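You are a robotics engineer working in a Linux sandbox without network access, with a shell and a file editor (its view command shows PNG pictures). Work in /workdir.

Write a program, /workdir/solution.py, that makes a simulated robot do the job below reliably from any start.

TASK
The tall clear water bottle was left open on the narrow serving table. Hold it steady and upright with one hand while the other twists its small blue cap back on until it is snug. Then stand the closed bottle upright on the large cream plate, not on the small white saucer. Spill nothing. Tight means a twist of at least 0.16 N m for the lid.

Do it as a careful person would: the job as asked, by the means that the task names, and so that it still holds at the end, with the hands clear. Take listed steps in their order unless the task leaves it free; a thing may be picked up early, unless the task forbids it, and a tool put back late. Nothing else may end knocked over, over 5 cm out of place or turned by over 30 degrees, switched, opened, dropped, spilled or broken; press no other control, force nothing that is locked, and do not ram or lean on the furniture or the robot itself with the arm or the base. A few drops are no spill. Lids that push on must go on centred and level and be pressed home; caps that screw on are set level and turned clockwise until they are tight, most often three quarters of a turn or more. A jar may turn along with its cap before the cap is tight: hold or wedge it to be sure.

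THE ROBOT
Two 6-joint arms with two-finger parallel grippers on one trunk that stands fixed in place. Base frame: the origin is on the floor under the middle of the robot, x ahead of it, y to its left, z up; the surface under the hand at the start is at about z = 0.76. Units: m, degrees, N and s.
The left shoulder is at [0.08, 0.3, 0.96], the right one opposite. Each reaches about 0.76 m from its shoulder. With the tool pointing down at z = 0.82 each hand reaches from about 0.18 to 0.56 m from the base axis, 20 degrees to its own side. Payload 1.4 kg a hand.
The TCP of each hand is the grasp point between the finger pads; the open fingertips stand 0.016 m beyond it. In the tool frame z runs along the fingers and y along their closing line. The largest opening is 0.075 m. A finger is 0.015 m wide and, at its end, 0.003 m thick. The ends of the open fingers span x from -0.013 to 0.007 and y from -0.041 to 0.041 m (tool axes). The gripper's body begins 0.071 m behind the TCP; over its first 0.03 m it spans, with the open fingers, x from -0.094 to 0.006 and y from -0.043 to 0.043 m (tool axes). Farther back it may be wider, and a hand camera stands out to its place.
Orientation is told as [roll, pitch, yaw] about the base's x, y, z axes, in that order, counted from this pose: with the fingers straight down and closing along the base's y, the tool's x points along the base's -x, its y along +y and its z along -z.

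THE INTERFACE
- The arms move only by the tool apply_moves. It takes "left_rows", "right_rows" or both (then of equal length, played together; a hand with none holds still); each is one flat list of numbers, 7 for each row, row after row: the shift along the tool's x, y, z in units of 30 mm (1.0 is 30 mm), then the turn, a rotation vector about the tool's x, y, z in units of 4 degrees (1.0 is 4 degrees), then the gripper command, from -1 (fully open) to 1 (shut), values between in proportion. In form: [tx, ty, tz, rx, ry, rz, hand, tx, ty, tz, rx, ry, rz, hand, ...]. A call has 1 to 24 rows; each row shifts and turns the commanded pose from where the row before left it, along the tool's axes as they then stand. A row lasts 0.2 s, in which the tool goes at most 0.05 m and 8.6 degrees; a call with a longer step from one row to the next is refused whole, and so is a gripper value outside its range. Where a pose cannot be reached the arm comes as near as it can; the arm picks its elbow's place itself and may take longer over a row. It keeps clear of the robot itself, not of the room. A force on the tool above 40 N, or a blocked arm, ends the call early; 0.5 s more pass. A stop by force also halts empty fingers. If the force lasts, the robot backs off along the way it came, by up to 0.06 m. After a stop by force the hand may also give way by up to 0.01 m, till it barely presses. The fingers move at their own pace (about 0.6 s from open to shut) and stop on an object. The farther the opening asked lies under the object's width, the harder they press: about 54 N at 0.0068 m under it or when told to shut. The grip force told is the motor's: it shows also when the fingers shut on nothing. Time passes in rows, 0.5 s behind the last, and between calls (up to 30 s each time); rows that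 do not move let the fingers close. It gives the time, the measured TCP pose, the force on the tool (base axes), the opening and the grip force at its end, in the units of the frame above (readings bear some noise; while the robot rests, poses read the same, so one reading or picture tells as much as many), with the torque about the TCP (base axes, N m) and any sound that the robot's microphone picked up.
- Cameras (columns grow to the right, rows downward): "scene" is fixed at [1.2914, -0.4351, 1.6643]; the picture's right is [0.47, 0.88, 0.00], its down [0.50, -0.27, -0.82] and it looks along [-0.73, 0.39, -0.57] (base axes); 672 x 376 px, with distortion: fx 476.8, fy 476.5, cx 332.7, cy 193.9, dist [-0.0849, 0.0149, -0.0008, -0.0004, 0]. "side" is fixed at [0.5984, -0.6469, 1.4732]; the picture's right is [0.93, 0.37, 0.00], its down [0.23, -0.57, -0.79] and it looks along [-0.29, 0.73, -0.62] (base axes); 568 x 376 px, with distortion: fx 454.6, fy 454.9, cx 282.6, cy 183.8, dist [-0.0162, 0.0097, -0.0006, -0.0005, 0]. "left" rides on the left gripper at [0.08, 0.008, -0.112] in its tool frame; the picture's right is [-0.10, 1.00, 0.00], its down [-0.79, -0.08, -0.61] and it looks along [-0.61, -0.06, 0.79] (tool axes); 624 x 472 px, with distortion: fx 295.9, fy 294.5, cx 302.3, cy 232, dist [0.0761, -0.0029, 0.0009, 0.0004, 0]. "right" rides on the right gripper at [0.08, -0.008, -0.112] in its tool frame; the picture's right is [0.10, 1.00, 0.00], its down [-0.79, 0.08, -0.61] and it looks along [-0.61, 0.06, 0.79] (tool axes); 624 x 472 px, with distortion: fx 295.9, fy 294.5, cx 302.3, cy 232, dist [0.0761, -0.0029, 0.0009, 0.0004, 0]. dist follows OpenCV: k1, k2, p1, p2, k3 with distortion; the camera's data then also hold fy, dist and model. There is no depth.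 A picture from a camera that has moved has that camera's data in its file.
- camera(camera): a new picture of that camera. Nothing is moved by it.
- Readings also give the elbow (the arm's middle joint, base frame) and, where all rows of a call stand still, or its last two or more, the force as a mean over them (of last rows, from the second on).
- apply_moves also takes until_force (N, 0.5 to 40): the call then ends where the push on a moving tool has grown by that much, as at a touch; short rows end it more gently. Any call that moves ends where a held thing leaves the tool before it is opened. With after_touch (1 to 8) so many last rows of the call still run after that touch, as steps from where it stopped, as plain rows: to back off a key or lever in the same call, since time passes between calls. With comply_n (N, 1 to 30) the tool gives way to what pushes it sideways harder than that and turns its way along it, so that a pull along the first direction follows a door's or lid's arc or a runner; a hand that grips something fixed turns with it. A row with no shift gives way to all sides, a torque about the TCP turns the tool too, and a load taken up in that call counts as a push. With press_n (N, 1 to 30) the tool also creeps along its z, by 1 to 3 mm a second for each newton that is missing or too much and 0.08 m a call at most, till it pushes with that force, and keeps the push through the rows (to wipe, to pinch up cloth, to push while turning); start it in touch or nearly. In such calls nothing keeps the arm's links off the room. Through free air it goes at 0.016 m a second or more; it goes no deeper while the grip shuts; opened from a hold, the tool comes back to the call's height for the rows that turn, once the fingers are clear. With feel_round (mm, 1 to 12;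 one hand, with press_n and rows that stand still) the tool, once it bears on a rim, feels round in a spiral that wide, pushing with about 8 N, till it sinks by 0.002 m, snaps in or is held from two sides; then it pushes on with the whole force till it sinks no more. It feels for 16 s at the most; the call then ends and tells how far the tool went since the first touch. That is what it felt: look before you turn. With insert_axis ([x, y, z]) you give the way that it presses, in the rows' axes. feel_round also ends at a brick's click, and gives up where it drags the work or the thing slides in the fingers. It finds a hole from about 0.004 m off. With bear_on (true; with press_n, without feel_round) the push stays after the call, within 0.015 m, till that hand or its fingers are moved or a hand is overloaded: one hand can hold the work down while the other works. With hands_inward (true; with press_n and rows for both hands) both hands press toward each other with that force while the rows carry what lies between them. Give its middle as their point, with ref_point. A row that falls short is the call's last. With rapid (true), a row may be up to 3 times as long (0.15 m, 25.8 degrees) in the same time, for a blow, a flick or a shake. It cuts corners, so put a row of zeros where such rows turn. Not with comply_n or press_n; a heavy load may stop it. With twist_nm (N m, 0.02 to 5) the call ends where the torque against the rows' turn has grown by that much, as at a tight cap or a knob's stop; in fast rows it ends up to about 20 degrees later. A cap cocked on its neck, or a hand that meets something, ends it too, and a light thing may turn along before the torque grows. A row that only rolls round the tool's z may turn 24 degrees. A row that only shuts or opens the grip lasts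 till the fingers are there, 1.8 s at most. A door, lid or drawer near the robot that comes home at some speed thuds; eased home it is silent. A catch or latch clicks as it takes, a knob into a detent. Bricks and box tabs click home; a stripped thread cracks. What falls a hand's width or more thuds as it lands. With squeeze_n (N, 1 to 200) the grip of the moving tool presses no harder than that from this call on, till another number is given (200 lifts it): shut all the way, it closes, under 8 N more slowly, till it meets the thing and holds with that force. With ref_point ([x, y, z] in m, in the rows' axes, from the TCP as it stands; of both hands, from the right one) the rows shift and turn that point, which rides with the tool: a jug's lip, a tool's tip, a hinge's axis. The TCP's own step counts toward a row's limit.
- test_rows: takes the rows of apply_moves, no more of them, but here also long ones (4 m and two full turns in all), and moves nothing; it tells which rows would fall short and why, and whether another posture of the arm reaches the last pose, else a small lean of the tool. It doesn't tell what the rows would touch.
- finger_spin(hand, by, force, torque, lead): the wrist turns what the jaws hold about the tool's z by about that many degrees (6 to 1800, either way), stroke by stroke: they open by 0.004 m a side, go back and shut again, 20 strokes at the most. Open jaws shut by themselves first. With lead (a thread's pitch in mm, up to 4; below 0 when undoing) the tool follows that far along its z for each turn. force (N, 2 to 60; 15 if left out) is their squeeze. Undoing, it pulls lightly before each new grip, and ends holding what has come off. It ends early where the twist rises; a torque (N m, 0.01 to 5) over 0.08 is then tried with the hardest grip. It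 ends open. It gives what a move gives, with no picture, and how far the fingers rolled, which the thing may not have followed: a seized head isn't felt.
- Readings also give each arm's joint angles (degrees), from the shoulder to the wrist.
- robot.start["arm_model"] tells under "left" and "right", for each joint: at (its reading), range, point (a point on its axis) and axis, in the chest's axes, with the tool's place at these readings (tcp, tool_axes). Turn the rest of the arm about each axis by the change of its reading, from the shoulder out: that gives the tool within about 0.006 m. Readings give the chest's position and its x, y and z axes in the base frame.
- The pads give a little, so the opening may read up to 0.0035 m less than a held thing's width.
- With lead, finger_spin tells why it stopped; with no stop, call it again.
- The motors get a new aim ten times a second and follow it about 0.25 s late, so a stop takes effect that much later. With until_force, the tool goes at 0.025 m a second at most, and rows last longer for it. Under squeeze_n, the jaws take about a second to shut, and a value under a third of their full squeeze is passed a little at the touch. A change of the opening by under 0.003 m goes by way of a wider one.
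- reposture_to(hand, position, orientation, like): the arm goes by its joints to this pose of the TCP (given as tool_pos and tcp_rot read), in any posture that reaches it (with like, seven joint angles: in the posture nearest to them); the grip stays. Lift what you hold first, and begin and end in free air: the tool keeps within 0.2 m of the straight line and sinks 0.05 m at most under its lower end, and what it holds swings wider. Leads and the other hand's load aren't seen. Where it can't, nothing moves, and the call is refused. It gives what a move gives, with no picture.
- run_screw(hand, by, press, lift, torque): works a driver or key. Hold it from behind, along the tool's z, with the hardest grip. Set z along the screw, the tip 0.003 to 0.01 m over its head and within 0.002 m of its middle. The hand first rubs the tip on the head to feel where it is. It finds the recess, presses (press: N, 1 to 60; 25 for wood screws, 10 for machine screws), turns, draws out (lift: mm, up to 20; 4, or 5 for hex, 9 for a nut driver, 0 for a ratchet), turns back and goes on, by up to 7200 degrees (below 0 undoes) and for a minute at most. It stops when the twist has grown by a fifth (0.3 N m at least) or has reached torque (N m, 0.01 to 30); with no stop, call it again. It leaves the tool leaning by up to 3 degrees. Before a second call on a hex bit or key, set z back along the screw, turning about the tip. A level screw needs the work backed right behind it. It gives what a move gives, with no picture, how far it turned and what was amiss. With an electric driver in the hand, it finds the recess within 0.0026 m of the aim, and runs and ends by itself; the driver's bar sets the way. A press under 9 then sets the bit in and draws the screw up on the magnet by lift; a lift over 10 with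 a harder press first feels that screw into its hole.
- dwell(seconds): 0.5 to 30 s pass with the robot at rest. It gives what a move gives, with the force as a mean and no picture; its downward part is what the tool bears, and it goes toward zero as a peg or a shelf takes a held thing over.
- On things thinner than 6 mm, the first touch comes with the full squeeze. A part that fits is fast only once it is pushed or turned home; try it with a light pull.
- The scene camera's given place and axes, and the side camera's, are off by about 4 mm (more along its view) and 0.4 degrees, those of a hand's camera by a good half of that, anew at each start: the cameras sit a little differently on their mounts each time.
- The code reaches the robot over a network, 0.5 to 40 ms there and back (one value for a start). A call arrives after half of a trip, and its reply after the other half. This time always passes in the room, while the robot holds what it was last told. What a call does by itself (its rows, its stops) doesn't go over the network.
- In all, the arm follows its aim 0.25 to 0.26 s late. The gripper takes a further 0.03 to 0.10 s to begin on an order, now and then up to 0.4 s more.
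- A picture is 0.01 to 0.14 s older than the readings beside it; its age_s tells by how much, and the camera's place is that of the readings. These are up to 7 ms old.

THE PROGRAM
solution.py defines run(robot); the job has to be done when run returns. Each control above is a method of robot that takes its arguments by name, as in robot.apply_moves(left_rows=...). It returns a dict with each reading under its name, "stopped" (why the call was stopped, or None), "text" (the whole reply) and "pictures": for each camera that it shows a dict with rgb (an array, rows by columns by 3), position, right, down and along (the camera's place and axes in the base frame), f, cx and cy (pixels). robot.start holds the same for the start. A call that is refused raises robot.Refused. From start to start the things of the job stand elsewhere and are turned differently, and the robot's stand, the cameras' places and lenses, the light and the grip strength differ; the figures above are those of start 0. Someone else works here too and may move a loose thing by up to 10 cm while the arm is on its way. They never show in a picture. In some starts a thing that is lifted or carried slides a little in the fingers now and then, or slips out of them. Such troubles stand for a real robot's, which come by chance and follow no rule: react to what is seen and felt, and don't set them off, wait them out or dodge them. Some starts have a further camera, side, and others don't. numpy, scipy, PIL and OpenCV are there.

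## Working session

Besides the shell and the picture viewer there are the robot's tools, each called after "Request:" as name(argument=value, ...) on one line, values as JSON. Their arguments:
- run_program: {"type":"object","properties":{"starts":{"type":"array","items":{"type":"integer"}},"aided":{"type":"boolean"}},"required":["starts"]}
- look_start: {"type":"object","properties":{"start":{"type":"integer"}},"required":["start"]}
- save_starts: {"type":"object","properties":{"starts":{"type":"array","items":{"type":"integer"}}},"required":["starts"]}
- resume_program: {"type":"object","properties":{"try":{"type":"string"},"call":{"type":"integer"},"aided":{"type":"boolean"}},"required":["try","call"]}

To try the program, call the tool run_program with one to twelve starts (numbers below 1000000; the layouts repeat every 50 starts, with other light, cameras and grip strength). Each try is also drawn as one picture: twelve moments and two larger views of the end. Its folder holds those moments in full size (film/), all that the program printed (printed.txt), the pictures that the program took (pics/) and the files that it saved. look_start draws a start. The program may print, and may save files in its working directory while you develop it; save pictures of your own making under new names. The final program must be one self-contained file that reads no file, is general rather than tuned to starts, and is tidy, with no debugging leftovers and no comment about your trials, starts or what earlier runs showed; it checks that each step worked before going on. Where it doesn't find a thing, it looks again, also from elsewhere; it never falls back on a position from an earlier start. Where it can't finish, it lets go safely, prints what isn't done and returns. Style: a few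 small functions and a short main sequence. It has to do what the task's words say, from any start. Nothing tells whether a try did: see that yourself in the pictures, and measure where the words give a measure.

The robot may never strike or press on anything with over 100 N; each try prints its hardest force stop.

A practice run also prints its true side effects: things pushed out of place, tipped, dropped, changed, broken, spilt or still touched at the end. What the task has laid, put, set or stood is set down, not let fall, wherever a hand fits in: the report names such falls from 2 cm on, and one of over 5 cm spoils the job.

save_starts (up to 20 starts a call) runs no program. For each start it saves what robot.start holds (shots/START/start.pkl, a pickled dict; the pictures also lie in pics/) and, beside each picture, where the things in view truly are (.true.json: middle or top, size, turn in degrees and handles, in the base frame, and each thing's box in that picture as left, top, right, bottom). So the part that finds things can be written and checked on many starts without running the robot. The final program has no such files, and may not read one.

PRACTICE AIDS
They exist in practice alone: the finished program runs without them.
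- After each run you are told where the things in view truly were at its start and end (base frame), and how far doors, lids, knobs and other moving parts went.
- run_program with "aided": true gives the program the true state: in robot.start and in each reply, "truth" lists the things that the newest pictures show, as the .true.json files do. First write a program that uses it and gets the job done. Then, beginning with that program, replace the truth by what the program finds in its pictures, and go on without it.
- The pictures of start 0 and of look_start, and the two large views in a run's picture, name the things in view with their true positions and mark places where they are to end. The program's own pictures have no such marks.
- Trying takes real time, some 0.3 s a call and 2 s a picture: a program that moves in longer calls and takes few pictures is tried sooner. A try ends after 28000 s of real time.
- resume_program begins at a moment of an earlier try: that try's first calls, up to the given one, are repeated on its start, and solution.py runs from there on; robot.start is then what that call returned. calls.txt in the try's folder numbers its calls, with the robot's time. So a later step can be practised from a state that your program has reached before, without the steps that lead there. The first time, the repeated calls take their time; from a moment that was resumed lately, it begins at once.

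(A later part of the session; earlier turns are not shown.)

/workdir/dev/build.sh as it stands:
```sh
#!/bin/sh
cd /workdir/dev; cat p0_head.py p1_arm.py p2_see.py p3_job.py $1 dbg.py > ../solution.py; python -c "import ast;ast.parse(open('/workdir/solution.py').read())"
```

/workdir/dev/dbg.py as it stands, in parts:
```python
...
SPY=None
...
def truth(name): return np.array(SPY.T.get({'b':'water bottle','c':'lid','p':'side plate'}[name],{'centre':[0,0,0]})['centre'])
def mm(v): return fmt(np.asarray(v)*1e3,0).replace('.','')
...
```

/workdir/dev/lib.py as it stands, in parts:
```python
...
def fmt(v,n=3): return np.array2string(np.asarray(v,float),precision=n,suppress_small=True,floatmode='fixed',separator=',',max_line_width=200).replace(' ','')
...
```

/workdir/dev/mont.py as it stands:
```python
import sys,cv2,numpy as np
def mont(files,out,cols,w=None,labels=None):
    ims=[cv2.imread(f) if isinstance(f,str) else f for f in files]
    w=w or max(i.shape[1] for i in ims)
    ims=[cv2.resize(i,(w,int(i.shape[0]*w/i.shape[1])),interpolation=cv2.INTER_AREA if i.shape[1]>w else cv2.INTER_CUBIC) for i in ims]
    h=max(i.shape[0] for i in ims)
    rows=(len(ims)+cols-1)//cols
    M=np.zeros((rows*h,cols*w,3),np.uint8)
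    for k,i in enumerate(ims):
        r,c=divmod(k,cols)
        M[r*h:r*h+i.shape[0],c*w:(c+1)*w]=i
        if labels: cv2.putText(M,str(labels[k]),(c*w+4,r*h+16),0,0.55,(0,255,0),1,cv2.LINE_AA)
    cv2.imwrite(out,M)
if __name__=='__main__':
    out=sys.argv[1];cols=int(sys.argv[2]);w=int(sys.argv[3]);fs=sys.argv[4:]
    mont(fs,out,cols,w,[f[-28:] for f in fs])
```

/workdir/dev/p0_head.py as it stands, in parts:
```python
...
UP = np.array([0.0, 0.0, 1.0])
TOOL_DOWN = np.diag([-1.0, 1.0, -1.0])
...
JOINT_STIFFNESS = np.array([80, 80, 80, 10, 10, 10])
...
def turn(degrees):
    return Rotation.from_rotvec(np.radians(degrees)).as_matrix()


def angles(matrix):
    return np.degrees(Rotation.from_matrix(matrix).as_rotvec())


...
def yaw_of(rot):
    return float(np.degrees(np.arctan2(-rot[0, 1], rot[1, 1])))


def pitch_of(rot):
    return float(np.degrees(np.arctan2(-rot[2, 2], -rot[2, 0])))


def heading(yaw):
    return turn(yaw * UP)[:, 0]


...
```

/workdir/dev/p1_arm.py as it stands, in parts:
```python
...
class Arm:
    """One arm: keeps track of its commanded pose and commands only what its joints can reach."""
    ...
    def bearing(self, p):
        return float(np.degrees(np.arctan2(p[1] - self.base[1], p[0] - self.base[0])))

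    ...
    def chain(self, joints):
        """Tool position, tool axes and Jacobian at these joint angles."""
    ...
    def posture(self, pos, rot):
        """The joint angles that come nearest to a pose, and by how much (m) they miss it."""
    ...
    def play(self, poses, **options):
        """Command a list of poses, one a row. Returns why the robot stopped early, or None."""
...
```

```bash
cd /workdir/dev; timeout 250 python t32.py '031_start15[024]' swing,park,regrip | cut -c1-230
```

```text
031_start150
1 park r 3 r 0.33 y1 p90 lag [3.,-0.,6.] 1.0 want [0.,25.,89.,66.,90.,-0.] got [0.,26.,0.,89.,66.,90.,-0.] [-1.,1.,-2.]  
2 park r 7 r 0.34 y1 p65 lag [0.,-1.,6.] 1.1 want [0.,2.,87.,66.,90.,-0.] got [1.,3.,0.,87.,66.,90.,0.] [-1.,-1.,-4.]  
3 park r 5 r 0.25 y-20 p70 lag [-2.,0.,1.] 0.2 want [-20.,-9.,90.,80.,90.,0.] got [-20.,-9.,0.,90.,79.,90.,0.] [4.,0.,5.]  
4 park l 3 r 0.34 y-0 p90 lag [2.,-0.,6.] 0.9 want [-0.,25.,88.,66.,90.,-0.] got [-0.,26.,0.,89.,66.,90.,-0.] [2.,-1.,-2.]  
5 park l 7 r 0.34 y-0 p65 lag [2.,-0.,7.] 1.3 want [-0.,3.,87.,66.,90.,-1.] got [-0.,3.,0.,87.,66.,90.,-0.] [0.,0.,-2.]  
6 park l 3 r 0.25 y0 p70 lag [-3.,-2.,-0.] 0.4 want [0.,-9.,90.,80.,90.,0.] got [-0.,-9.,0.,89.,79.,90.,-1.] [5.,1.,4.]  
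9 park r 15 r 0.25 y45 p62 lag [-1.,-0.,1.] 0.6 want [45.,-17.,97.,72.,90.,0.] got [45.,-16.,0.,97.,72.,90.,0.] [3.,0.,2.]  
11 park r 8 r 0.25 y10 p70 lag [0.,-1.,0.] 0.2 want [10.,-9.,90.,80.,90.,0.] got [10.,-9.,0.,90.,80.,90.,0.] [-3.,0.,-4.]  
13 park r 8 r 0.25 y-25 p72 lag [-1.,-0.,-0.] 0.3 want [-25.,-7.,88.,82.,90.,0.] got [-25.,-7.,0.,88.,82.,90.,0.] [-1.,1.,-1.]  
15 park l 10 r 0.25 y-45 p60 lag [1.,-0.,0.] 0.5 want [45.,-19.,99.,69.,90.,0.] got [45.,-18.,0.,99.,70.,90.,0.] [2.,-1.,4.]  
17 park l 10 r 0.25 y-0 p72 lag [0.,1.,0.] 0.6 want [0.,-7.,88.,82.,90.,0.] got [0.,-8.,0.,88.,81.,90.,-0.] [-4.,-1.,-5.]  
19 park r 2 r 0.25 y-20 p70 lag [1.,1.,-0.] 0.6 want [-20.,-9.,90.,80.,90.,0.] got [-20.,-9.,0.,89.,80.,90.,0.] [4.,-1.,5.]  
20 park l 1 r 0.25 y-0 p70 lag [-1.,-0.,1.] 0.5 want [0.,-9.,90.,80.,90.,0.] got [0.,-9.,0.,89.,80.,90.,-0.] [2.,-1.,2.]  
97 swing r 10 r 0.47 y-26 p65 lag [1.,-3.,-4.] 1.7 want [38.,42.,45.,81.,113.,62.] got [38.,41.,0.,46.,80.,111.,62.] [2.,2.,2.]  
100 regrip r 1 r 0.47 y-26 p66 lag [2.,0.,-2.] 0.6 want [38.,43.,43.,83.,111.,61.] got [38.,42.,0.,44.,82.,111.,62.] [-10.,-7.,-5.]  
101 swing r 19 r 0.47 y94 p66 lag [2.,-0.,-1.] 0.4 want [30.,43.,42.,83.,69.,-62.] got [31.,42.,0.,44.,82.,69.,-61.] [-11.,-6.,-5.]  
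103 regrip r 2 r 0.47 y94 p66 lag [2.,-1.,-2.] 0.4 want [30.,44.,40.,85.,69.,-62.] got [30.,43.,0.,41.,84.,69.,-61.] [-6.,-2.,-3.]  
104 regrip r 1 r 0.47 y94 p66 lag [2.,-1.,-2.] 0.4 want [30.,44.,40.,85.,68.,-62.] got [30.,44.,0.,40.,85.,69.,-61.] [-3.,-0.,-1.]  
105 regrip r 1 r 0.47 y94 p66 lag [2.,-1.,-3.] 0.6 want [30.,44.,40.,85.,68.,-62.] got [30.,44.,0.,40.,85.,69.,-62.] [-2.,-1.,-1.]  
107 regrip r 1 r 0.47 y94 p66 lag [2.,-0.,1.] 0.3 want [30.,44.,40.,85.,68.,-62.] got [30.,44.,0.,40.,85.,68.,-62.] [-13.,-5.,-1.]  
108 swing r 19 r 0.47 y-26 p66 lag [-1.,-5.,-2.] 2.2 want [37.,41.,46.,81.,111.,61.] got [37.,41.,0.,46.,80.,110.,62.] [4.,2.,2.]  
111 regrip r 1 r 0.47 y-26 p66 lag [1.,1.,-3.] 0.7 want [37.,43.,41.,84.,111.,61.] got [37.,42.,0.,42.,83.,111.,62.] [-1.,-0.,0.]  
112 swing r 19 r 0.47 y94 p66 lag [2.,-1.,-2.] 0.5 want [30.,43.,41.,84.,69.,-62.] got [30.,43.,0.,42.,84.,69.,-61.] [-8.,-4.,-3.]  
114 regrip r 2 r 0.47 y94 p66 lag [3.,-1.,0.] 0.7 want [30.,43.,45.,82.,69.,-62.] got [30.,43.,0.,44.,82.,69.,-61.] [-3.,-1.,-0.]  
115 regrip r 1 r 0.47 y94 p66 lag [2.,-1.,3.] 0.6 want [30.,43.,45.,81.,68.,-62.] got [30.,43.,0.,45.,81.,69.,-62.] [-2.,-1.,-1.]  
116 regrip r 1 r 0.47 y94 p65 lag [3.,-1.,3.] 0.8 want [30.,43.,44.,82.,68.,-62.] got [30.,43.,0.,45.,82.,69.,-62.] [-3.,-1.,-3.]  
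118 regrip r 1 r 0.47 y94 p66 lag [1.,-2.,3.] 0.3 want [30.,43.,44.,82.,69.,-62.] got [30.,43.,0.,45.,82.,69.,-62.] [1.,1.,-1.]  
119 regrip r 1 r 0.47 y94 p66 lag [3.,-2.,1.] 0.5 want [30.,43.,44.,83.,68.,-62.] got [30.,43.,0.,44.,83.,69.,-62.] [-5.,-2.,-2.]  
120 regrip r 1 r 0.47 y94 p66 lag [3.,-3.,3.] 0.5 want [29.,43.,44.,82.,68.,-62.] got [30.,43.,0.,45.,82.,69.,-62.] [5.,3.,2.]  
121 regrip r 1 r 0.47 y94 p66 lag [3.,-4.,4.] 0.6 want [29.,43.,43.,83.,68.,-62.] got [30.,43.,0.,45.,82.,69.,-62.] [2.,2.,2.]  
123 regrip r 1 r 0.47 y94 p66 lag [3.,-3.,3.] 0.6 want [29.,43.,43.,83.,68.,-62.] got [30.,43.,0.,44.,82.,69.,-62.] [11.,5.,5.]  
124 swing r 19 r 0.46 y-26 p66 lag [-2.,0.,0.] 40.7 want [38.,40.,48.,80.,112.,62.] got [35.,31.,0.,65.,60.,97.,19.] [0.,-1.,0.]  : the torque grew by the 
129 park r 3 r 0.46 y12 p65 lag [1.,0.,-1.] 0.7 want [35.,33.,55.,69.,98.,22.] got [35.,32.,0.,56.,68.,98.,22.] [-6.,-5.,-4.]  
130 park r 2 r 0.46 y12 p65 lag [1.,1.,-3.] 0.6 want [36.,39.,36.,82.,100.,22.] got [36.,38.,0.,36.,82.,100.,22.] [-8.,-7.,-7.]  
131 park r 16 r 0.26 y-20 p70 lag [-6.,1.,-1.] 0.8 want [-20.,-9.,90.,80.,90.,0.] got [-19.,-8.,0.,89.,79.,91.,-0.] [3.,0.,2.]  
150 park r 1 r 0.26 y-20 p70 lag [-5.,1.,-1.] 0.7 want [-20.,-9.,90.,80.,90.,0.] got [-20.,-8.,0.,89.,79.,91.,-0.] [2.,0.,2.]  
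151 park l 3 r 0.32 y26 p14 lag [3.,-1.,4.] 0.4 want [33.,-7.,160.,-37.,146.,26.] got [33.,-7.,0.,161.,-37.,146.,27.] [1.,0.,-4.]  
152 park l 7 r 0.32 y26 p39 lag [2.,-2.,0.] 0.9 want [24.,-14.,111.,46.,127.,38.] got [24.,-16.,0.,112.,44.,127.,37.] [-2.,0.,-3.]  
153 park l 9 r 0.25 y0 p70 lag [2.,-1.,3.] 0.8 want [0.,-9.,90.,80.,90.,0.] got [-0.,-10.,0.,91.,78.,90.,0.] [-2.,-1.,-3.]  
031_start152
1 park r 3 r 0.24 y0 p90 lag [3.,-1.,3.] 0.7 want [0.,6.,114.,60.,90.,-0.] got [0.,6.,0.,114.,60.,90.,-0.] [0.,0.,-2.]  
2 park r 7 r 0.25 y0 p65 lag [-1.,-0.,2.] 0.3 want [-0.,-17.,104.,68.,90.,-0.] got [0.,-17.,0.,104.,68.,90.,-0.] [-1.,2.,-2.]  
3 park r 5 r 0.25 y-20 p70 lag [0.,-2.,0.] 0.5 want [-20.,-9.,90.,80.,90.,0.] got [-19.,-10.,0.,90.,80.,90.,0.] [-2.,2.,-4.]  
4 park l 3 r 0.34 y0 p89 lag [1.,0.,6.] 1.0 want [-0.,25.,88.,66.,90.,-0.] got [-0.,26.,0.,88.,66.,90.,-0.] [3.,-0.,-3.]  
5 park l 7 r 0.34 y0 p65 lag [-1.,1.,5.] 1.2 want [-1.,3.,87.,66.,90.,-1.] got [-0.,4.,0.,87.,66.,90.,-0.] [1.,1.,-2.]  
6 park l 3 r 0.25 y-0 p70 lag [-4.,-0.,-0.] 0.4 want [0.,-9.,90.,80.,90.,0.] got [0.,-9.,0.,89.,79.,90.,-0.] [1.,1.,0.]  
9 park r 15 r 0.25 y45 p62 lag [-0.,-0.,-0.] 0.5 want [45.,-17.,97.,72.,90.,0.] got [45.,-16.,0.,96.,72.,90.,0.] [3.,0.,3.]  
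11 park r 8 r 0.25 y10 p70 lag [-0.,-1.,-0.] 0.4 want [10.,-9.,90.,80.,90.,0.] got [10.,-9.,0.,90.,79.,90.,0.] [-1.,-1.,-3.]  
13 park r 8 r 0.25 y-25 p72 lag [0.,0.,2.] 0.4 want [-25.,-7.,88.,82.,90.,0.] got [-25.,-8.,0.,88.,81.,90.,0.] [-3.,3.,-6.]  
15 park l 10 r 0.25 y-45 p60 lag [-0.,-0.,0.] 0.6 want [45.,-18.,99.,70.,90.,0.] got [45.,-18.,0.,99.,70.,90.,0.] [3.,-1.,3.]  
17 park l 10 r 0.25 y0 p72 lag [-1.,1.,-0.] 0.4 want [0.,-7.,88.,82.,90.,0.] got [0.,-8.,0.,88.,81.,90.,-0.] [0.,-1.,0.]  
19 park r 2 r 0.25 y-20 p70 lag [0.,2.,0.] 0.6 want [-20.,-9.,90.,80.,90.,0.] got [-20.,-9.,0.,89.,80.,90.,-0.] [2.,-2.,3.]  
20 park l 1 r 0.25 y0 p70 lag [-1.,1.,0.] 0.6 want [0.,-9.,90.,80.,90.,0.] got [0.,-8.,0.,89.,80.,90.,0.] [2.,0.,3.]  
50 park r 3 r 0.40 y22 p18 lag [1.,2.,6.] 0.5 want [21.,9.,155.,-57.,88.,2.] got [21.,10.,0.,155.,-58.,88.,2.] [1.,1.,-5.]  
51 park r 9 r 0.40 y22 p43 lag [1.,0.,2.] 0.6 want [22.,-3.,102.,34.,90.,0.] got [22.,-4.,0.,104.,32.,90.,0.] [-5.,-2.,-4.]  
52 park r 11 r 0.25 y-20 p70 lag [-0.,-0.,2.] 0.6 want [-20.,-9.,90.,80.,90.,0.] got [-20.,-9.,0.,90.,80.,90.,0.] [1.,1.,-2.]  
122 regrip r 2 r 0.48 y18 p66 lag [-0.,1.,-0.] 0.4 want [22.,35.,58.,63.,92.,4.] got [22.,34.,0.,59.,62.,92.,4.] [-7.,-3.,-3.]  
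123 swing r 10 r 0.48 y77 p66 lag [1.,-0.,1.] 0.5 want [19.,46.,39.,83.,70.,-56.] got [19.,44.,0.,41.,81.,70.,-56.] [-12.,-2.,-5.]  
125 regrip r 2 r 0.47 y77 p66 lag [-0.,1.,10.] 1.4 want [19.,43.,44.,80.,70.,-56.] got [19.,44.,0.,44.,80.,70.,-56.] [11.,4.,4.]  
126 regrip r 1 r 0.47 y77 p65 lag [-0.,0.,8.] 1.4 want [19.,42.,44.,80.,70.,-56.] got [19.,44.,0.,43.,80.,70.,-56.] [-1.,1.,-1.]  
128 regrip r 2 r 0.47 y77 p66 lag [-1.,1.,1.] 0.3 want [19.,43.,44.,80.,70.,-56.] got [19.,44.,0.,43.,80.,70.,-56.] [-8.,-2.,-3.]  
129 regrip r 1 r 0.48 y77 p66 lag [-2.,1.,5.] 0.4 want [19.,43.,44.,80.,70.,-55.] got [19.,44.,0.,44.,80.,70.,-56.] [4.,1.,2.]  
130 regrip r 1 r 0.47 y77 p66 lag [-2.,2.,9.] 0.9 want [19.,42.,44.,80.,70.,-55.] got [19.,44.,0.,44.,80.,70.,-56.] [-2.,0.,-2.]  
131 regrip r 1 r 0.47 y77 p66 lag [-1.,1.,9.] 1.1 want [19.,42.,43.,80.,70.,-55.] got [19.,43.,0.,44.,80.,70.,-55.] [2.,-0.,-1.]  
133 regrip r 2 r 0.47 y77 p66 lag [-1.,0.,-1.] 0.1 want [19.,43.,44.,80.,70.,-56.] got [19.,43.,0.,43.,81.,70.,-56.] [-5.,-2.,-2.]  
134 regrip r 1 r 0.47 y77 p66 lag [-1.,-0.,-1.] 0.1 want [19.,43.,44.,80.,70.,-56.] got [19.,43.,0.,43.,80.,70.,-56.] [2.,1.,2.]  
135 regrip r 1 r 0.48 y77 p66 lag [-3.,0.,4.] 0.3 want [19.,43.,44.,80.,70.,-56.] got [19.,43.,0.,45.,79.,70.,-56.] [8.,2.,2.]  
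136 swing r 17 r 0.48 y-33 p66 lag [-3.,6.,4.] 12.2 want [26.,45.,41.,81.,110.,57.] got [25.,40.,0.,51.,72.,107.,43.] [-6.,-6.,1.] OOR 
139 regrip r 1 r 0.48 y-20 p66 lag [-0.,-4.,3.] 0.6 want [25.,39.,51.,72.,107.,43.] got [26.,40.,0.,51.,72.,107.,43.] [6.,3.,1.]  
140 swing r 15 r 0.47 y77 p66 lag [4.,-5.,-5.] 0.8 want [19.,43.,44.,80.,70.,-56.] got [20.,42.,0.,45.,79.,70.,-56.] [-3.,-0.,-1.]  
142 regrip r 2 r 0.47 y77 p66 lag [0.,-7.,-2.] 1.1 want [19.,41.,47.,79.,70.,-56.] got [20.,41.,0.,47.,77.,70.,-56.] [7.,3.,3.]  
143 regrip r 1 r 0.47 y77 p66 lag [4.,-6.,-3.] 0.8 want [18.,42.,46.,79.,70.,-56.] got [19.,41.,0.,48.,78.,70.,-56.] [-4.,-1.,-1.]  
144 regrip r 1 r 0.47 y77 p66 lag [5.,-6.,-5.] 0.9 want [18.,43.,45.,80.,70.,-56.] got [19.,41.,0.,46.,79.,70.,-56.] [-9.,-2.,-4.]  
145 regrip r 1 r 0.47 y76 p66 lag [6.,-6.,-5.] 0.9 want [18.,43.,45.,79.,70.,-56.] got [19.,42.,0.,46.,79.,70.,-56.] [-6.,-0.,-3.]  
147 regrip r 2 r 0.47 y77 p66 lag [3.,-3.,-2.] 0.6 want [19.,42.,46.,79.,70.,-56.] got [19.,42.,0.,46.,79.,70.,-56.] [2.,-0.,0.]  
148 regrip r 1 r 0.47 y77 p66 lag [5.,-4.,-3.] 0.9 want [18.,42.,46.,79.,70.,-56.] got [19.,42.,0.,46.,79.,70.,-56.] [-5.,-1.,-2.]  
149 regrip r 1 r 0.47 y76 p66 lag [5.,-5.,-2.] 0.8 want [18.,42.,46.,78.,70.,-56.] got [19.,42.,0.,47.,78.,70.,-56.] [4.,1.,1.]  
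150 regrip r 1 r 0.47 y76 p66 lag [5.,-4.,-2.] 0.8 want [18.,42.,46.,79.,70.,-56.] got [19.,42.,0.,47.,79.,70.,-56.] [-4.,-1.,-4.]  
152 regrip r 1 r 0.47 y76 p66 lag [3.,-4.,-1.] 0.9 want [18.,42.,46.,79.,70.,-56.] got [18.,42.,0.,47.,78.,70.,-56.] [-12.,-3.,1.]  
153 swing r 17 r 0.47 y-33 p66 lag [-8.,1.,-2.] 7.9 want [26.,40.,51.,76.,111.,56.] got [25.,37.,0.,56.,69.,109.,48.] [-2.,-4.,0.] OOR 
156 regrip r 1 r 0.46 y-25 p66 lag [10.,-1.,-3.] 1.6 want [25.,40.,50.,75.,108.,48.] got [26.,39.,0.,49.,77.,108.,48.] [-7.,-3.,-3.]  
157 swing r 16 r 0.46 y77 p66 lag [12.,-1.,-2.] 1.6 want [19.,42.,45.,80.,70.,-56.] got [19.,41.,0.,47.,81.,70.,-56.] [-13.,-3.,-6.]  
159 regrip r 1 r 0.46 y77 p66 lag [8.,-2.,-3.] 1.1 want [19.,41.,48.,78.,70.,-56.] got [19.,40.,0.,48.,79.,70.,-56.] [7.,2.,5.]  
160 regrip r 1 r 0.46 y77 p65 lag [14.,-3.,-5.] 1.7 want [18.,41.,48.,77.,69.,-57.] got [19.,40.,0.,48.,79.,70.,-56.] [-4.,-0.,-0.]  
161 regrip r 1 r 0.46 y77 p65 lag [15.,-1.,-4.] 2.2 want [18.,42.,47.,77.,69.,-57.] got [18.,41.,0.,48.,79.,70.,-56.] [-3.,-1.,-1.]  
162 regrip r 1 r 0.47 y77 p65 lag [15.,-1.,-2.] 2.4 want [18.,42.,47.,76.,69.,-57.] got [18.,41.,0.,48.,78.,70.,-56.] [-6.,-1.,-2.]  
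164 regrip r 3 r 0.46 y77 p66 lag [6.,-0.,4.] 1.5 want [18.,41.,47.,79.,70.,-56.] got [19.,41.,0.,48.,79.,70.,-56.] [7.,0.,3.]  
165 regrip r 1 r 0.46 y77 p65 lag [10.,-0.,1.] 2.2 want [18.,41.,46.,79.,69.,-56.] got [19.,41.,0.,47.,80.,70.,-56.] [-5.,-2.,-3.]  
166 regrip r 1 r 0.46 y77 p65 lag [13.,1.,-1.] 2.4 want [18.,42.,46.,77.,69.,-56.] got [19.,41.,0.,47.,80.,70.,-56.] [-7.,-1.,-4.]  
167 regrip r 1 r 0.47 y77 p64 lag [13.,-1.,-0.] 2.4 want [18.,42.,46.,77.,69.,-56.] got [18.,41.,0.,47.,79.,69.,-56.] [-5.,-1.,-3.]  
169 regrip r 3 r 0.46 y77 p66 lag [7.,0.,-1.] 1.3 want [19.,41.,47.,78.,70.,-56.] got [19.,41.,0.,48.,80.,70.,-56.] [9.,1.,4.]  
170 regrip r 1 r 0.46 y77 p66 lag [11.,-0.,-2.] 1.9 want [19.,42.,47.,78.,70.,-56.] got [19.,41.,0.,47.,80.,70.,-56.] [-12.,-4.,-4.]  
171 regrip r 1 r 0.47 y77 p65 lag [12.,-2.,-4.] 2.0 want [18.,42.,47.,77.,70.,-56.] got [19.,41.,0.,46.,79.,70.,-56.] [-11.,-2.,-5.]  
172 regrip r 1 r 0.47 y77 p65 lag [12.,-3.,-2.] 2.0 want [18.,42.,47.,76.,70.,-56.] got [19.,41.,0.,47.,78.,70.,-56.] [2.,0.,3.]  
173 regrip r 1 r 0.47 y77 p65 lag [10.,-3.,-2.] 1.5 want [18.,42.,47.,76.,70.,-56.] got [19.,41.,0.,48.,78.,70.,-56.] [6.,2.,4.]  
174 swing r 17 r 0.47 y-33 p65 lag [-7.,-1.,-3.] 4.3 want [26.,40.,51.,77.,112.,56.] got [25.,38.,0.,54.,73.,110.,52.] [2.,-2.,-1.] OOR 
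177 regrip r 1 r 0.45 y-29 p66 lag [17.,4.,1.] 3.4 want [25.,41.,48.,77.,109.,52.] got [26.,40.,0.,50.,80.,110.,52.] [-11.,-6.,-5.]  
178 swing r 17 r 0.46 y77 p66 lag [14.,-5.,-4.] 1.7 want [19.,42.,45.,79.,70.,-56.] got [20.,41.,0.,47.,81.,70.,-56.] [-10.,-2.,-3.]  
180 regrip r 3 r 0.46 y77 p66 lag [7.,-11.,-5.] 1.4 want [18.,38.,53.,76.,70.,-56.] got [20.,37.,0.,52.,77.,69.,-56.] [12.,4.,6.]  
181 regrip r 1 r 0.45 y76 p66 lag [13.,-5.,-7.] 1.9 want [17.,39.,53.,76.,70.,-57.] got [18.,38.,0.,52.,78.,70.,-57.] [-6.,-0.,-2.]  
182 regrip r 1 r 0.45 y76 p66 lag [18.,-2.,-7.] 3.0 want [17.,39.,52.,75.,70.,-56.] got [18.,38.,0.,53.,78.,70.,-57.] [1.,-0.,2.]  
183 regrip r 1 r 0.45 y75 p65 lag [22.,0.,-7.] 3.5 want [17.,39.,52.,73.,70.,-56.] got [18.,38.,0.,53.,78.,70.,-56.] [-4.,-0.,2.]  
185 regrip r 3 r 0.45 y77 p66 lag [11.,4.,-1.] 2.3 want [19.,40.,50.,77.,70.,-56.] got [19.,39.,0.,50.,80.,70.,-56.] [1.,-1.,0.]  
186 regrip r 1 r 0.45 y77 p65 lag [19.,7.,-2.] 3.9 want [19.,41.,49.,76.,69.,-56.] got [19.,39.,0.,50.,80.,70.,-56.] [-8.,-3.,-2.]  
187 regrip r 1 r 0.46 y76 p64 lag [19.,5.,-1.] 4.1 want [18.,41.,48.,74.,69.,-55.] got [19.,40.,0.,49.,79.,70.,-56.] [-12.,-5.,-4.]  
188 regrip r 1 r 0.46 y76 p63 lag [21.,5.,-1.] 4.6 want [18.,41.,49.,74.,69.,-55.] got [19.,40.,0.,49.,78.,70.,-56.] [-6.,-2.,1.]  
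190 regrip r 4 r 0.46 y77 p66 lag [5.,2.,-0.] 1.5 want [19.,40.,49.,77.,70.,-56.] got [19.,40.,0.,49.,79.,71.,-56.] [-0.,-2.,-0.]  
191 regrip r 1 r 0.46 y77 p65 lag [8.,4.,-0.] 2.4 want [19.,40.,49.,77.,69.,-55.] got [19.,40.,0.,49.,79.,71.,-56.] [1.,-2.,-0.]  
192 regrip r 1 r 0.46 y77 p64 lag [11.,5.,-0.] 3.2 want [19.,40.,49.,76.,69.,-55.] got [19.,40.,0.,49.,79.,70.,-56.] [-10.,-3.,-4.]  
193 regrip r 1 r 0.46 y76 p63 lag [16.,6.,-1.] 3.9 want [18.,41.,49.,75.,68.,-55.] got [19.,40.,0.,49.,79.,70.,-56.] [1.,-1.,2.]  
194 regrip r 1 r 0.47 y76 p63 lag [10.,5.,1.] 3.1 want [18.,41.,49.,75.,68.,-55.] got [19.,40.,0.,49.,77.,70.,-56.] [-10.,-5.,0.]  
195 swing r 17 r 0.47 y-33 p63 lag [-2.,-3.,-0.] 58.5 want [26.,38.,54.,74.,113.,55.] got [22.,30.,0.,66.,58.,88.,-3.] [-2.,-2.,-2.]   the torque grew by the a
201 park r 3 r 0.47 y20 p65 lag [-0.,-0.,-3.] 0.6 want [22.,32.,57.,66.,91.,2.] got [22.,32.,0.,57.,66.,91.,2.] [-8.,-4.,-4.]  
202 park r 2 r 0.47 y20 p65 lag [-0.,1.,-3.] 0.5 want [22.,38.,38.,79.,91.,2.] got [22.,38.,0.,37.,80.,91.,2.] [-10.,-5.,-7.]  
203 park r 13 r 0.25 y-20 p70 lag [-3.,3.,-2.] 0.7 want [-20.,-9.,90.,80.,90.,0.] got [-20.,-9.,0.,89.,80.,90.,-0.] [4.,-0.,3.]  
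031_start154
1 park r 3 r 0.33 y0 p91 lag [2.,-0.,6.] 1.0 want [0.,25.,89.,67.,90.,-0.] got [0.,26.,0.,89.,67.,90.,-0.] [1.,-0.,-2.]  
2 park r 7 r 0.34 y0 p65 lag [-1.,-0.,5.] 0.8 want [-0.,2.,88.,66.,90.,-0.] got [0.,3.,0.,88.,65.,90.,-0.] [-2.,-0.,-3.]  
3 park r 5 r 0.25 y-20 p70 lag [-4.,-0.,2.] 0.4 want [-20.,-9.,90.,80.,90.,-0.] got [-20.,-9.,0.,90.,79.,90.,1.] [2.,1.,1.]  
4 park l 3 r 0.33 y0 p90 lag [3.,-0.,5.] 0.9 want [-0.,25.,88.,67.,90.,-0.] got [-0.,26.,0.,89.,66.,90.,-0.] [-0.,-0.,-2.]  
5 park l 7 r 0.34 y0 p65 lag [1.,-1.,6.] 1.1 want [-1.,3.,87.,66.,90.,-0.] got [-1.,3.,0.,87.,66.,90.,-0.] [-1.,-1.,-4.]  
6 park l 3 r 0.25 y0 p70 lag [-3.,-3.,-0.] 0.5 want [0.,-9.,90.,80.,90.,0.] got [-0.,-9.,0.,89.,79.,90.,-0.] [3.,-0.,2.]  
9 park r 15 r 0.25 y45 p62 lag [0.,1.,0.] 0.6 want [45.,-17.,97.,72.,90.,-0.] got [45.,-16.,0.,97.,72.,90.,-0.] [2.,1.,3.]  
11 park r 8 r 0.25 y10 p70 lag [0.,1.,1.] 0.5 want [10.,-9.,90.,80.,90.,-0.] got [10.,-10.,0.,90.,79.,90.,0.] [-0.,1.,-1.]  
13 park r 8 r 0.25 y-25 p72 lag [-0.,-0.,1.] 0.3 want [-25.,-7.,88.,82.,90.,-0.] got [-25.,-8.,0.,88.,81.,90.,0.] [-2.,1.,-3.]  
15 park l 10 r 0.25 y-45 p60 lag [-0.,-0.,1.] 0.5 want [45.,-19.,99.,70.,90.,0.] got [45.,-18.,0.,99.,70.,90.,-0.] [3.,-2.,4.]  
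17 park l 10 r 0.25 y0 p72 lag [1.,-0.,0.] 0.3 want [0.,-7.,88.,82.,90.,0.] got [0.,-8.,0.,88.,82.,90.,-0.] [-4.,1.,-5.]  
19 park r 2 r 0.25 y-20 p70 lag [1.,1.,0.] 0.5 want [-20.,-9.,90.,80.,90.,-0.] got [-20.,-9.,0.,89.,80.,90.,-0.] [3.,-2.,4.]  
20 park l 1 r 0.25 y0 p70 lag [0.,-1.,0.] 0.5 want [0.,-9.,90.,80.,90.,0.] got [-0.,-9.,0.,89.,80.,90.,-0.] [4.,-1.,4.]  
98 regrip r 2 r 0.47 y17 p66 lag [2.,0.,-2.] 0.6 want [26.,34.,61.,61.,94.,8.] got [26.,33.,0.,62.,61.,94.,8.] [-10.,-3.,-5.]  
99 swing r 11 r 0.48 y85 p66 lag [1.,-1.,-3.] 0.6 want [22.,46.,39.,83.,69.,-61.] got [22.,46.,0.,40.,83.,69.,-61.] [6.,3.,4.]  
101 regrip r 2 r 0.48 y85 p66 lag [2.,3.,-1.] 0.3 want [22.,47.,38.,83.,69.,-61.] got [22.,46.,0.,40.,83.,69.,-61.] [-4.,-2.,-2.]  
102 regrip r 1 r 0.48 y85 p66 lag [3.,3.,-1.] 0.4 want [23.,47.,37.,84.,69.,-61.] got [22.,46.,0.,39.,83.,69.,-61.] [-5.,-3.,-2.]  
103 regrip r 1 r 0.48 y85 p66 lag [1.,2.,-2.] 0.5 want [23.,48.,37.,84.,68.,-61.] got [22.,46.,0.,39.,83.,69.,-61.] [4.,1.,2.]  
104 regrip r 1 r 0.48 y85 p66 lag [1.,1.,-2.] 0.4 want [22.,48.,37.,84.,68.,-61.] got [22.,47.,0.,38.,84.,69.,-61.] [-4.,-2.,-1.]  
106 regrip r 1 r 0.48 y85 p66 lag [1.,0.,4.] 0.3 want [22.,47.,37.,85.,69.,-61.] got [22.,47.,0.,39.,83.,69.,-61.] [-11.,-4.,-6.]  
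107 regrip r 1 r 0.48 y85 p66 lag [1.,1.,2.] 0.5 want [22.,47.,36.,85.,69.,-61.] got [22.,47.,0.,36.,85.,69.,-61.] [-5.,-2.,-3.]  
108 regrip r 1 r 0.48 y85 p66 lag [1.,0.,2.] 0.3 want [23.,47.,36.,85.,69.,-61.] got [22.,47.,0.,37.,84.,69.,-61.] [-6.,-3.,-2.]  
110 regrip r 1 r 0.48 y85 p66 lag [1.,0.,2.] 0.1 want [23.,47.,36.,85.,69.,-61.] got [22.,47.,0.,38.,84.,69.,-61.] [3.,1.,1.]  
111 swing r 19 r 0.47 y-35 p66 lag [2.,12.,1.] 8.4 want [30.,48.,37.,85.,112.,62.] got [29.,44.,0.,44.,80.,112.,52.] [-5.,-4.,-0.] OOR 
114 regrip r 2 r 0.48 y-27 p66 lag [1.,-3.,-1.] 1.0 want [29.,45.,41.,81.,110.,54.] got [29.,45.,0.,40.,81.,109.,55.] [-4.,-4.,-3.]  
115 swing r 18 r 0.49 y85 p66 lag [0.,-13.,-5.] 2.7 want [23.,48.,36.,85.,69.,-61.] got [23.,46.,0.,38.,82.,67.,-59.] [6.,3.,4.]  
117 regrip r 1 r 0.49 y85 p66 lag [1.,-12.,-5.] 2.5 want [22.,48.,36.,85.,69.,-61.] got [23.,46.,0.,38.,82.,67.,-59.] [-0.,0.,1.]  
118 regrip r 1 r 0.48 y86 p68 lag [-2.,-14.,-5.] 3.2 want [22.,47.,38.,85.,70.,-62.] got [22.,46.,0.,40.,82.,68.,-60.] [-0.,1.,1.]  
119 regrip r 1 r 0.48 y86 p68 lag [-2.,-15.,-4.] 3.1 want [22.,47.,39.,85.,70.,-63.] got [22.,46.,0.,40.,82.,68.,-61.] [6.,3.,3.]  
120 regrip r 1 r 0.48 y86 p69 lag [-2.,-14.,-2.] 3.0 want [22.,47.,39.,85.,71.,-62.] got [22.,46.,0.,40.,82.,69.,-61.] [-1.,-0.,-1.]  
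122 regrip r 4 r 0.49 y85 p66 lag [-3.,-9.,-0.] 2.3 want [22.,48.,35.,85.,69.,-61.] got [23.,47.,0.,37.,82.,68.,-59.] [5.,1.,3.]  
123 regrip r 1 r 0.48 y86 p67 lag [-3.,-12.,1.] 2.7 want [22.,47.,38.,85.,70.,-61.] got [23.,47.,0.,39.,82.,68.,-60.] [11.,3.,4.]  
124 regrip r 1 r 0.48 y86 p68 lag [-2.,-12.,4.] 2.7 want [22.,46.,39.,85.,70.,-62.] got [22.,46.,0.,40.,82.,68.,-60.] [11.,4.,5.]  
125 regrip r 1 r 0.48 y86 p68 lag [-2.,-12.,7.] 2.3 want [22.,46.,39.,85.,71.,-62.] got [23.,46.,0.,40.,82.,69.,-60.] [7.,3.,2.]  
127 regrip r 3 r 0.49 y85 p66 lag [-3.,-9.,-2.] 2.3 want [23.,48.,35.,85.,69.,-61.] got [23.,48.,0.,36.,83.,68.,-59.] [8.,2.,3.]  
128 regrip r 1 r 0.48 y86 p67 lag [-3.,-12.,2.] 2.8 want [22.,47.,38.,85.,70.,-61.] got [23.,46.,0.,40.,82.,68.,-60.] [11.,5.,5.]  
129 regrip r 1 r 0.48 y86 p68 lag [-2.,-13.,5.] 2.5 want [22.,46.,39.,85.,70.,-62.] got [23.,46.,0.,40.,82.,68.,-60.] [3.,1.,-1.]  
130 regrip r 1 r 0.48 y86 p68 lag [-0.,-13.,7.] 2.3 want [22.,46.,39.,85.,71.,-62.] got [23.,46.,0.,40.,82.,69.,-61.] [-5.,-1.,-4.]  
131 regrip r 1 r 0.48 y86 p68 lag [-3.,-11.,5.] 2.0 want [22.,46.,39.,85.,71.,-62.] got [22.,46.,0.,40.,82.,69.,-61.] [10.,4.,3.]  
132 swing r 19 r 0.47 y-35 p68 lag [-6.,15.,0.] 6.6 want [30.,46.,39.,85.,110.,63.] got [29.,48.,0.,35.,86.,112.,56.] [7.,4.,6.]  : the torque grew by the 
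142 regrip r 4 r 0.48 y-14 p66 lag [-2.,-7.,3.] 16.2 want [29.,40.,50.,72.,106.,40.] got [28.,47.,0.,39.,78.,100.,25.] [-2.,-1.,-2.]  
143 swing r 16 r 0.48 y85 p66 lag [4.,-9.,7.] 16.5 want [22.,48.,36.,85.,69.,-61.] got [24.,54.,0.,25.,89.,73.,-43.] [7.,4.,3.] OOR 
145 regrip r 4 r 0.49 y85 p66 lag [-22.,-15.,-41.] 11.2 want [22.,40.,51.,77.,69.,-61.] got [22.,36.,0.,51.,70.,67.,-61.] [-8.,-3.,5.]  
146 regrip r 2 r 0.47 y85 p71 lag [-22.,-8.,-32.] 9.3 want [22.,43.,54.,79.,70.,-61.] got [22.,39.,0.,54.,74.,69.,-61.] [2.,0.,3.]  
147 regrip r 1 r 0.46 y85 p71 lag [-17.,-1.,-16.] 5.8 want [23.,44.,53.,81.,70.,-61.] got [22.,42.,0.,53.,78.,70.,-61.] [-8.,-3.,-2.]  
148 regrip r 1 r 0.46 y85 p70 lag [-14.,5.,-6.] 3.8 want [23.,43.,51.,81.,69.,-61.] got [22.,42.,0.,52.,78.,70.,-61.] [-8.,-5.,-5.]  
150 park r 3 r 0.46 y85 p69 lag [-15.,4.,5.] 3.1 want [23.,42.,47.,85.,69.,-60.] got [22.,42.,0.,48.,82.,70.,-61.] [-3.,-2.,-5.]  
151 park r 4 r 0.44 y84 p64 lag [-5.,4.,-1.] 1.4 want [23.,34.,47.,85.,68.,-59.] got [22.,33.,0.,48.,84.,68.,-60.] [-5.,-2.,-4.]  
152 park r 23 r 0.25 y-20 p70 lag [-2.,1.,3.] 2.0 want [-20.,-9.,90.,80.,90.,-0.] got [-21.,-10.,0.,91.,78.,88.,-1.] [0.,-0.,1.]  
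158 regrip r 4 r 0.47 y26 p66 lag [-2.,0.,-1.] 1.0 want [25.,31.,64.,61.,90.,-0.] got [25.,31.,0.,65.,60.,90.,-0.] [4.,3.,2.]  
159 swing r 9 r 0.47 y81 p66 lag [-2.,-0.,-11.] 2.1 want [22.,41.,47.,79.,70.,-56.] got [22.,39.,0.,47.,78.,70.,-56.] [-4.,-1.,-1.]  
161 regrip r 2 r 0.47 y81 p66 lag [-2.,3.,-14.] 2.6 want [23.,42.,47.,78.,70.,-56.] got [22.,40.,0.,48.,77.,70.,-56.] [-1.,-1.,2.]  
162 regrip r 1 r 0.47 y81 p67 lag [-3.,3.,-13.] 2.7 want [23.,43.,47.,79.,70.,-56.] got [22.,41.,0.,48.,77.,70.,-56.] [2.,0.,2.]  
163 regrip r 1 r 0.47 y81 p67 lag [-3.,4.,-12.] 2.7 want [23.,44.,46.,79.,70.,-56.] got [22.,41.,0.,48.,77.,70.,-56.] [-5.,-2.,-1.]  
164 regrip r 1 r 0.47 y81 p67 lag [-3.,3.,-10.] 2.6 want [23.,45.,45.,80.,70.,-56.] got [23.,42.,0.,47.,78.,70.,-56.] [-5.,-2.,-2.]  
166 regrip r 3 r 0.47 y81 p66 lag [-2.,2.,-1.] 1.2 want [23.,42.,45.,79.,70.,-56.] got [23.,41.,0.,48.,77.,70.,-56.] [4.,1.,0.]  
167 regrip r 1 r 0.47 y81 p66 lag [-2.,3.,-6.] 2.0 want [23.,44.,44.,80.,70.,-55.] got [23.,41.,0.,46.,78.,70.,-56.] [-3.,-2.,-2.]  
168 regrip r 1 r 0.47 y81 p67 lag [-2.,3.,-11.] 2.6 want [23.,44.,43.,81.,70.,-55.] got [23.,42.,0.,46.,78.,70.,-56.] [-3.,-1.,-1.]  
169 regrip r 1 r 0.47 y81 p67 lag [-3.,3.,-12.] 2.8 want [23.,45.,43.,81.,70.,-55.] got [23.,42.,0.,46.,79.,70.,-56.] [-1.,-2.,1.]  
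171 regrip r 1 r 0.48 y81 p67 lag [-4.,3.,-8.] 2.3 want [23.,45.,43.,81.,70.,-55.] got [23.,43.,0.,45.,79.,70.,-56.] [-12.,-4.,-0.]  
172 swing r 17 r 0.47 y-29 p67 lag [-0.,16.,-6.] 49.6 want [29.,43.,48.,75.,108.,56.] got [26.,34.,0.,62.,61.,93.,5.] [1.,0.,0.]  : the torque grew by the 
177 park r 3 r 0.47 y17 p66 lag [1.,2.,-2.] 0.6 want [26.,36.,51.,69.,95.,8.] got [26.,35.,0.,53.,68.,94.,7.] [-11.,-6.,-6.]  
178 park r 3 r 0.47 y17 p65 lag [3.,-0.,1.] 0.8 want [26.,41.,32.,82.,94.,8.] got [26.,42.,0.,31.,83.,93.,8.] [-0.,-0.,2.]  
179 park r 14 r 0.25 y-20 p70 lag [-5.,0.,1.] 0.3 want [-20.,-9.,90.,80.,90.,-0.] got [-20.,-8.,0.,89.,79.,90.,0.] [0.,2.,-1.]  
200 park r 1 r 0.25 y-20 p70 lag [-3.,1.,2.] 0.4 want [-20.,-9.,90.,80.,90.,-0.] got [-20.,-9.,0.,89.,79.,90.,-0.] [1.,0.,0.]  
201 park l 3 r 0.33 y25 p15 lag [0.,0.,0.] 1.7 want [34.,-5.,158.,-35.,145.,25.] got [34.,-5.,0.,158.,-35.,144.,23.] [2.,3.,-5.]  
202 park l 7 r 0.33 y25 p40 lag [1.,2.,-4.] 1.4 want [25.,-13.,109.,46.,125.,37.] got [25.,-13.,0.,109.,46.,126.,36.] [-3.,2.,-3.]  
203 park l 9 r 0.25 y0 p70 lag [-2.,2.,-4.] 1.0 want [0.,-9.,90.,80.,90.,0.] got [1.,-9.,0.,88.,80.,90.,-0.] [-3.,-1.,-4.]  
[[-145.  -85.   22.  -85.    5. -115.]
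 [ 170.  115.  172.   85.  175.  115.]] [[-148.0, 173.0], [-88.0, 118.0], [0.0, 0.0], [2.0, 175.0], [-88.0, 88.0], [2.0, 178.0], [-118.0, 118.0]]
```

```bash
cd /workdir/runs; grep -H "\] grip " 031*/notes.txt | cut -c1-150; grep -h -B3 -A2 "TROUBLE" 031_start152/notes.txt | cut -c1-200; cd ../dev; cat > t34.py <<'E'
from lib import *
run=sys.argv[1];a,b=int(sys.argv[2]),int(sys.argv[3]);arm=sys.argv[4]
calls,start=pickle.load(open(f'/workdir/runs/{run}/calls.pkl','rb'))
for n,who,name,k,r in calls:
    if not a<=n<=b: continue
    T={t['name']:t for t in r.get('truth') or []}
    pos=np.array(r[arm+'_tool_pos']);rot=Rotation.from_euler('xyz',r[arm+'_tcp_rot'],degrees=True).as_matrix()@TOOL_DOWN
    B=T.get('water bottle')
    print(n,who,[x[0] for x in k if 'rows' in x],f"t={r['time']}",fmt(pos*1e3,1),f"y{yaw_of(rot):.1f} p{pitch_of(rot):.1f}",r[arm+'_finger_gap'],r[arm+'_finger_force'],fmt(r[arm+'_wrist_force'],1),B and (B['centre'],B.get('tilt')),(r['stopped'] or '')[:60])
E
python t34.py 031_start152 66 72 left;python t34.py 031_start152 200 210 left; python t34.py 031_start151 38 45 left
```

```text
031_start150/notes.txt:[43 p12] grip 63.6 [442,-41,868] B[449,-39,867]t0 C[480,-221,766]t0y-90
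031_start151/notes.txt:[41 p12] grip 63.6 [434,-276,870] B[441,-275,867]t0 C[438,-340,766]t0y-90
031_start152/notes.txt:[41 p12] grip 61.9 [501,-282,855] B[504,-281,867]t0 C[630,-293,766]t0y-90
031_start152/notes.txt:[74 p18] grip 61.3 [495,-129,877] B[504,-122,867]t1 C[630,-293,766]t0y-90
031_start153/notes.txt:[39 p12] grip 61.8 [537,-331,821] B[526,-334,867]t0 C[480,-460,766]t0y-90
031_start153/notes.txt:[73 p18] grip 63.6 [427,-204,890] B[444,-199,867]t0 C[480,-460,766]t0y-90
031_start154/notes.txt:[43 p12] grip 63.0 [544,-162,864] B[546,-157,867]t1 C[530,-246,766]t0y-90
031_start155/notes.txt:[41 p12] grip 63.3 [347,-180,864] B[349,-174,866]t0 C[409,-290,766]t0y-90
[205 p41] plate [6,2] [-82,-463] B[500,-128,867]t3 C[496,-126,971]t3y24
[206 p41] TEXT bear ['stopped in row 5 (left hand): the arm was blocked; the commanded pose ']
[206 p41] carry 0 [-11,4,-38] 61.6 B[490,-118,872]t4 C[495,-124,975]t4y24
[206 p41] TROUBLE row 1 steps farther than a row can; nothing moved B[490,-118,872]t4 C[495,-124,975]t4y24
66 take_bottle ['l'] t=92.2 [453.0,-87.5,874.6] y-42.9 p14.6 0.0752 0.2 [-2.2,3.2,1.9] ([0.505, -0.12, 0.866], 0) 
67 take_bottle ['l'] t=93.0 [454.3,-91.4,875.1] y-42.9 p14.4 0.0752 0.1 [-2.1,3.9,1.8] ([0.505, -0.12, 0.866], 0) 
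69 take_bottle ['l'] t=95.1 [471.0,-107.4,878.5] y-42.8 p12.9 0.0752 0.1 [-2.2,2.7,1.8] ([0.505, -0.12, 0.866], 0) 
70 take_bottle ['l'] t=95.9 [471.5,-107.0,874.9] y-42.8 p13.5 0.0752 0.1 [-2.7,3.4,3.3] ([0.505, -0.12, 0.866], 0) 
71 take_bottle ['l'] t=96.6 [471.1,-108.0,874.3] y-43.3 p13.6 0.0752 0.2 [-2.8,2.8,1.5] ([0.505, -0.12, 0.866], 0) 
72 take_bottle ['l'] t=98.2 [493.4,-128.4,881.4] y-43.1 p12.7 0.0752 0.0 [-3.7,4.2,1.4] ([0.505, -0.12, 0.866], 0) 
200 stroke ['r'] t=250.3 [491.8,-134.9,878.5] y-44.4 p13.2 0.0616 32.9 [-0.2,-0.8,0.1] ([0.5, -0.128, 0.867], 3) 
201 park ['r'] t=251.5 [491.8,-134.9,878.5] y-44.4 p13.2 0.0616 33.0 [-0.5,0.0,0.5] ([0.5, -0.128, 0.867], 3) 
202 park ['r'] t=252.5 [491.8,-134.8,878.5] y-44.4 p13.2 0.0616 33.2 [0.0,1.1,1.1] ([0.5, -0.128, 0.867], 3) 
203 park ['r'] t=255.8 [491.8,-134.8,878.4] y-44.3 p13.2 0.0616 33.4 [-0.3,-0.8,0.4] ([0.5, -0.128, 0.867], 3) 
206 bear ['l'] t=258.8 [482.8,-124.8,883.6] y-44.2 p19.9 0.0616 34.0 [-0.1,-1.0,-2.0] ([0.49, -0.118, 0.872], 4) stopped in row 5 (left hand): the arm was blocked; the comma
38 take_bottle ['l'] t=55.9 [434.0,-277.2,875.5] y-56.5 p14.5 0.0749 0.1 [-6.4,10.3,2.1] ([0.442, -0.275, 0.866], 0) 
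39 take_bottle ['l'] t=56.6 [434.8,-276.0,871.1] y-56.4 p14.9 0.0749 0.1 [-1.6,2.0,1.4] ([0.442, -0.275, 0.866], 0) 
40 take_bottle ['l'] t=57.4 [433.9,-276.5,869.5] y-56.5 p15.0 0.0749 0.0 [0.3,1.0,2.2] ([0.442, -0.275, 0.866], 0) 
41 take_bottle ['l'] t=58.5 [434.4,-276.3,869.5] y-56.6 p14.9 0.0636 37.7 [-1.0,2.7,2.3] ([0.441, -0.275, 0.867], 0) 
42 bear ['l'] t=60.7 [434.1,-273.7,871.2] y-56.5 p17.9 0.0636 37.6 [-0.3,1.2,-0.3] ([0.44, -0.274, 0.868], 3) stopped in row 5 (left hand): the arm was blocked; the comma
```

```bash
cd /workdir/dev; cat > x_hop.py <<'E'

def run(robot):
    robot.start.update(robot.dwell(seconds=.5))
    L=Arm(robot,'left'); L.grip=1
    robot.camera(camera='scene')
    p0,r0=L.pos,L.rot; side=heading(L.bearing(p0)+90)
    def braced(pos,rot,load):
        J=L.chain(L.posture(pos,rot)[0])[2]; sag=J@(J[2]*load/JOINT_STIFFNESS); return pos+sag[:3],turn(np.degrees(sag[3:]))@rot
    def go(tag,way,**o):
        t=robot.dwell(seconds=.5)['time']
        stop=L.play([braced(p0+d*side+h*UP,r0,w) for d,h,w in way],**o)
        dq=L.posture(L.aim,L.aim_rot)[0]-L.posture(L.pos,L.rot)[0]
        print(tag,'STOP '+stop[30:52] if stop else 'ok',mm(L.pos-p0),'lag',mm(L.aim-L.pos),'%.1f'%np.linalg.norm(angles(L.aim_rot@L.rot.T)),fmt(dq,1),'dt %.1f'%(SPY.last['time']-t-.2*len(way)),mm(L.force/1e3),'Bz %.0f'%(truth('b')[2]*1e3-867),SPY.T['water bottle']['tilt'])
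        if L.gap<.058 or stop: raise SystemExit
    W=4.4;H=.045
    try:
        for s in np.arange(1,13)/10: go('%.1f'%s,[(0,H*s,W*s)])
    except SystemExit: pass
E
./build.sh x_hop.py
```

```text
(no output)
```

Request:
resume_program(try="031_start152", call=205, aided=true)

```text
start 152: the program ran to its end; ended at 261 s after 22 calls; force stops 0; side effects: water bottle is still touched; picture: runs/038_start152/film.png
truly, at the start (base frame, m): water bottle middle [0.504, -0.282, 0.866], turned 118.0 degrees; side plate middle [0.582, 0.335, 0.77], turned 47.0 degrees; lid middle [0.63, -0.293, 0.766], turned -90.0 degrees
truly, at the end (base frame, m): water bottle middle [0.497, -0.113, 0.868], turned 123.0 degrees; side plate middle [0.582, 0.335, 0.77], turned 47.0 degrees; lid middle [0.693, -0.381, 0.766], turned 9.0 degrees
0.1 ok [-1,-1,1] lag [2,-1,9] 1.0 [-0.1,-0.7,-0.1,-0.1,-0.2,0.0] dt 0.6 [-2,3,-2] Bz 0 0
0.2 ok [-0,-1,1] lag [3,-2,18] 2.1 [-0.1,-1.5,-0.1,-0.5,-0.1,0.1] dt 0.7 [3,-2,-2] Bz 0 0
0.3 ok [-0,0,2] lag [4,-4,27] 3.5 [-0.1,-1.9,-0.3,-1.3,-0.2,0.1] dt 0.5 [4,-3,-5] Bz 0 1
0.4 ok [-1,1,2] lag [6,-6,36] 4.8 [-0.0,-2.3,-0.6,-1.9,-0.1,0.1] dt 0.5 [2,-2,-6] Bz 0 1
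0.5 ok [-1,3,3] lag [8,-9,45] 6.7 [0.0,-2.5,-0.8,-3.4,-0.2,0.1] dt 0.5 [-1,1,-6] Bz 0 2
0.6 ok [-3,3,4] lag [10,-11,54] 8.2 [-0.0,-2.7,-1.2,-4.3,-0.2,0.1] dt 0.6 [-1,0,-8] Bz 1 3
0.7 ok [-3,4,8] lag [11,-12,60] 9.1 [0.0,-2.8,-1.5,-4.7,-0.2,0.1] dt 0.6 [0,-1,-8] Bz 4 3
0.8 ok [-1,3,16] lag [11,-12,61] 9.5 [0.0,-2.7,-1.6,-5.1,-0.2,0.2] dt 0.6 [-1,1,-9] Bz 12 3
0.9 ok [0,1,24] lag [11,-11,63] 9.6 [-0.0,-2.9,-1.6,-5.1,-0.2,0.2] dt 0.6 [0,1,-9] Bz 20 2
[22 p0] TEXT go ['stopped in row 1 (left hand): the arm was blocked; the commanded pose ']
1.0 STOP the arm was blocked; t [-7,8,3] lag [0,0,0] 0.0 [0.0,0.0,0.0,0.0,0.0,0.0] dt 1.1 [1,-1,-2] Bz 1 7
```

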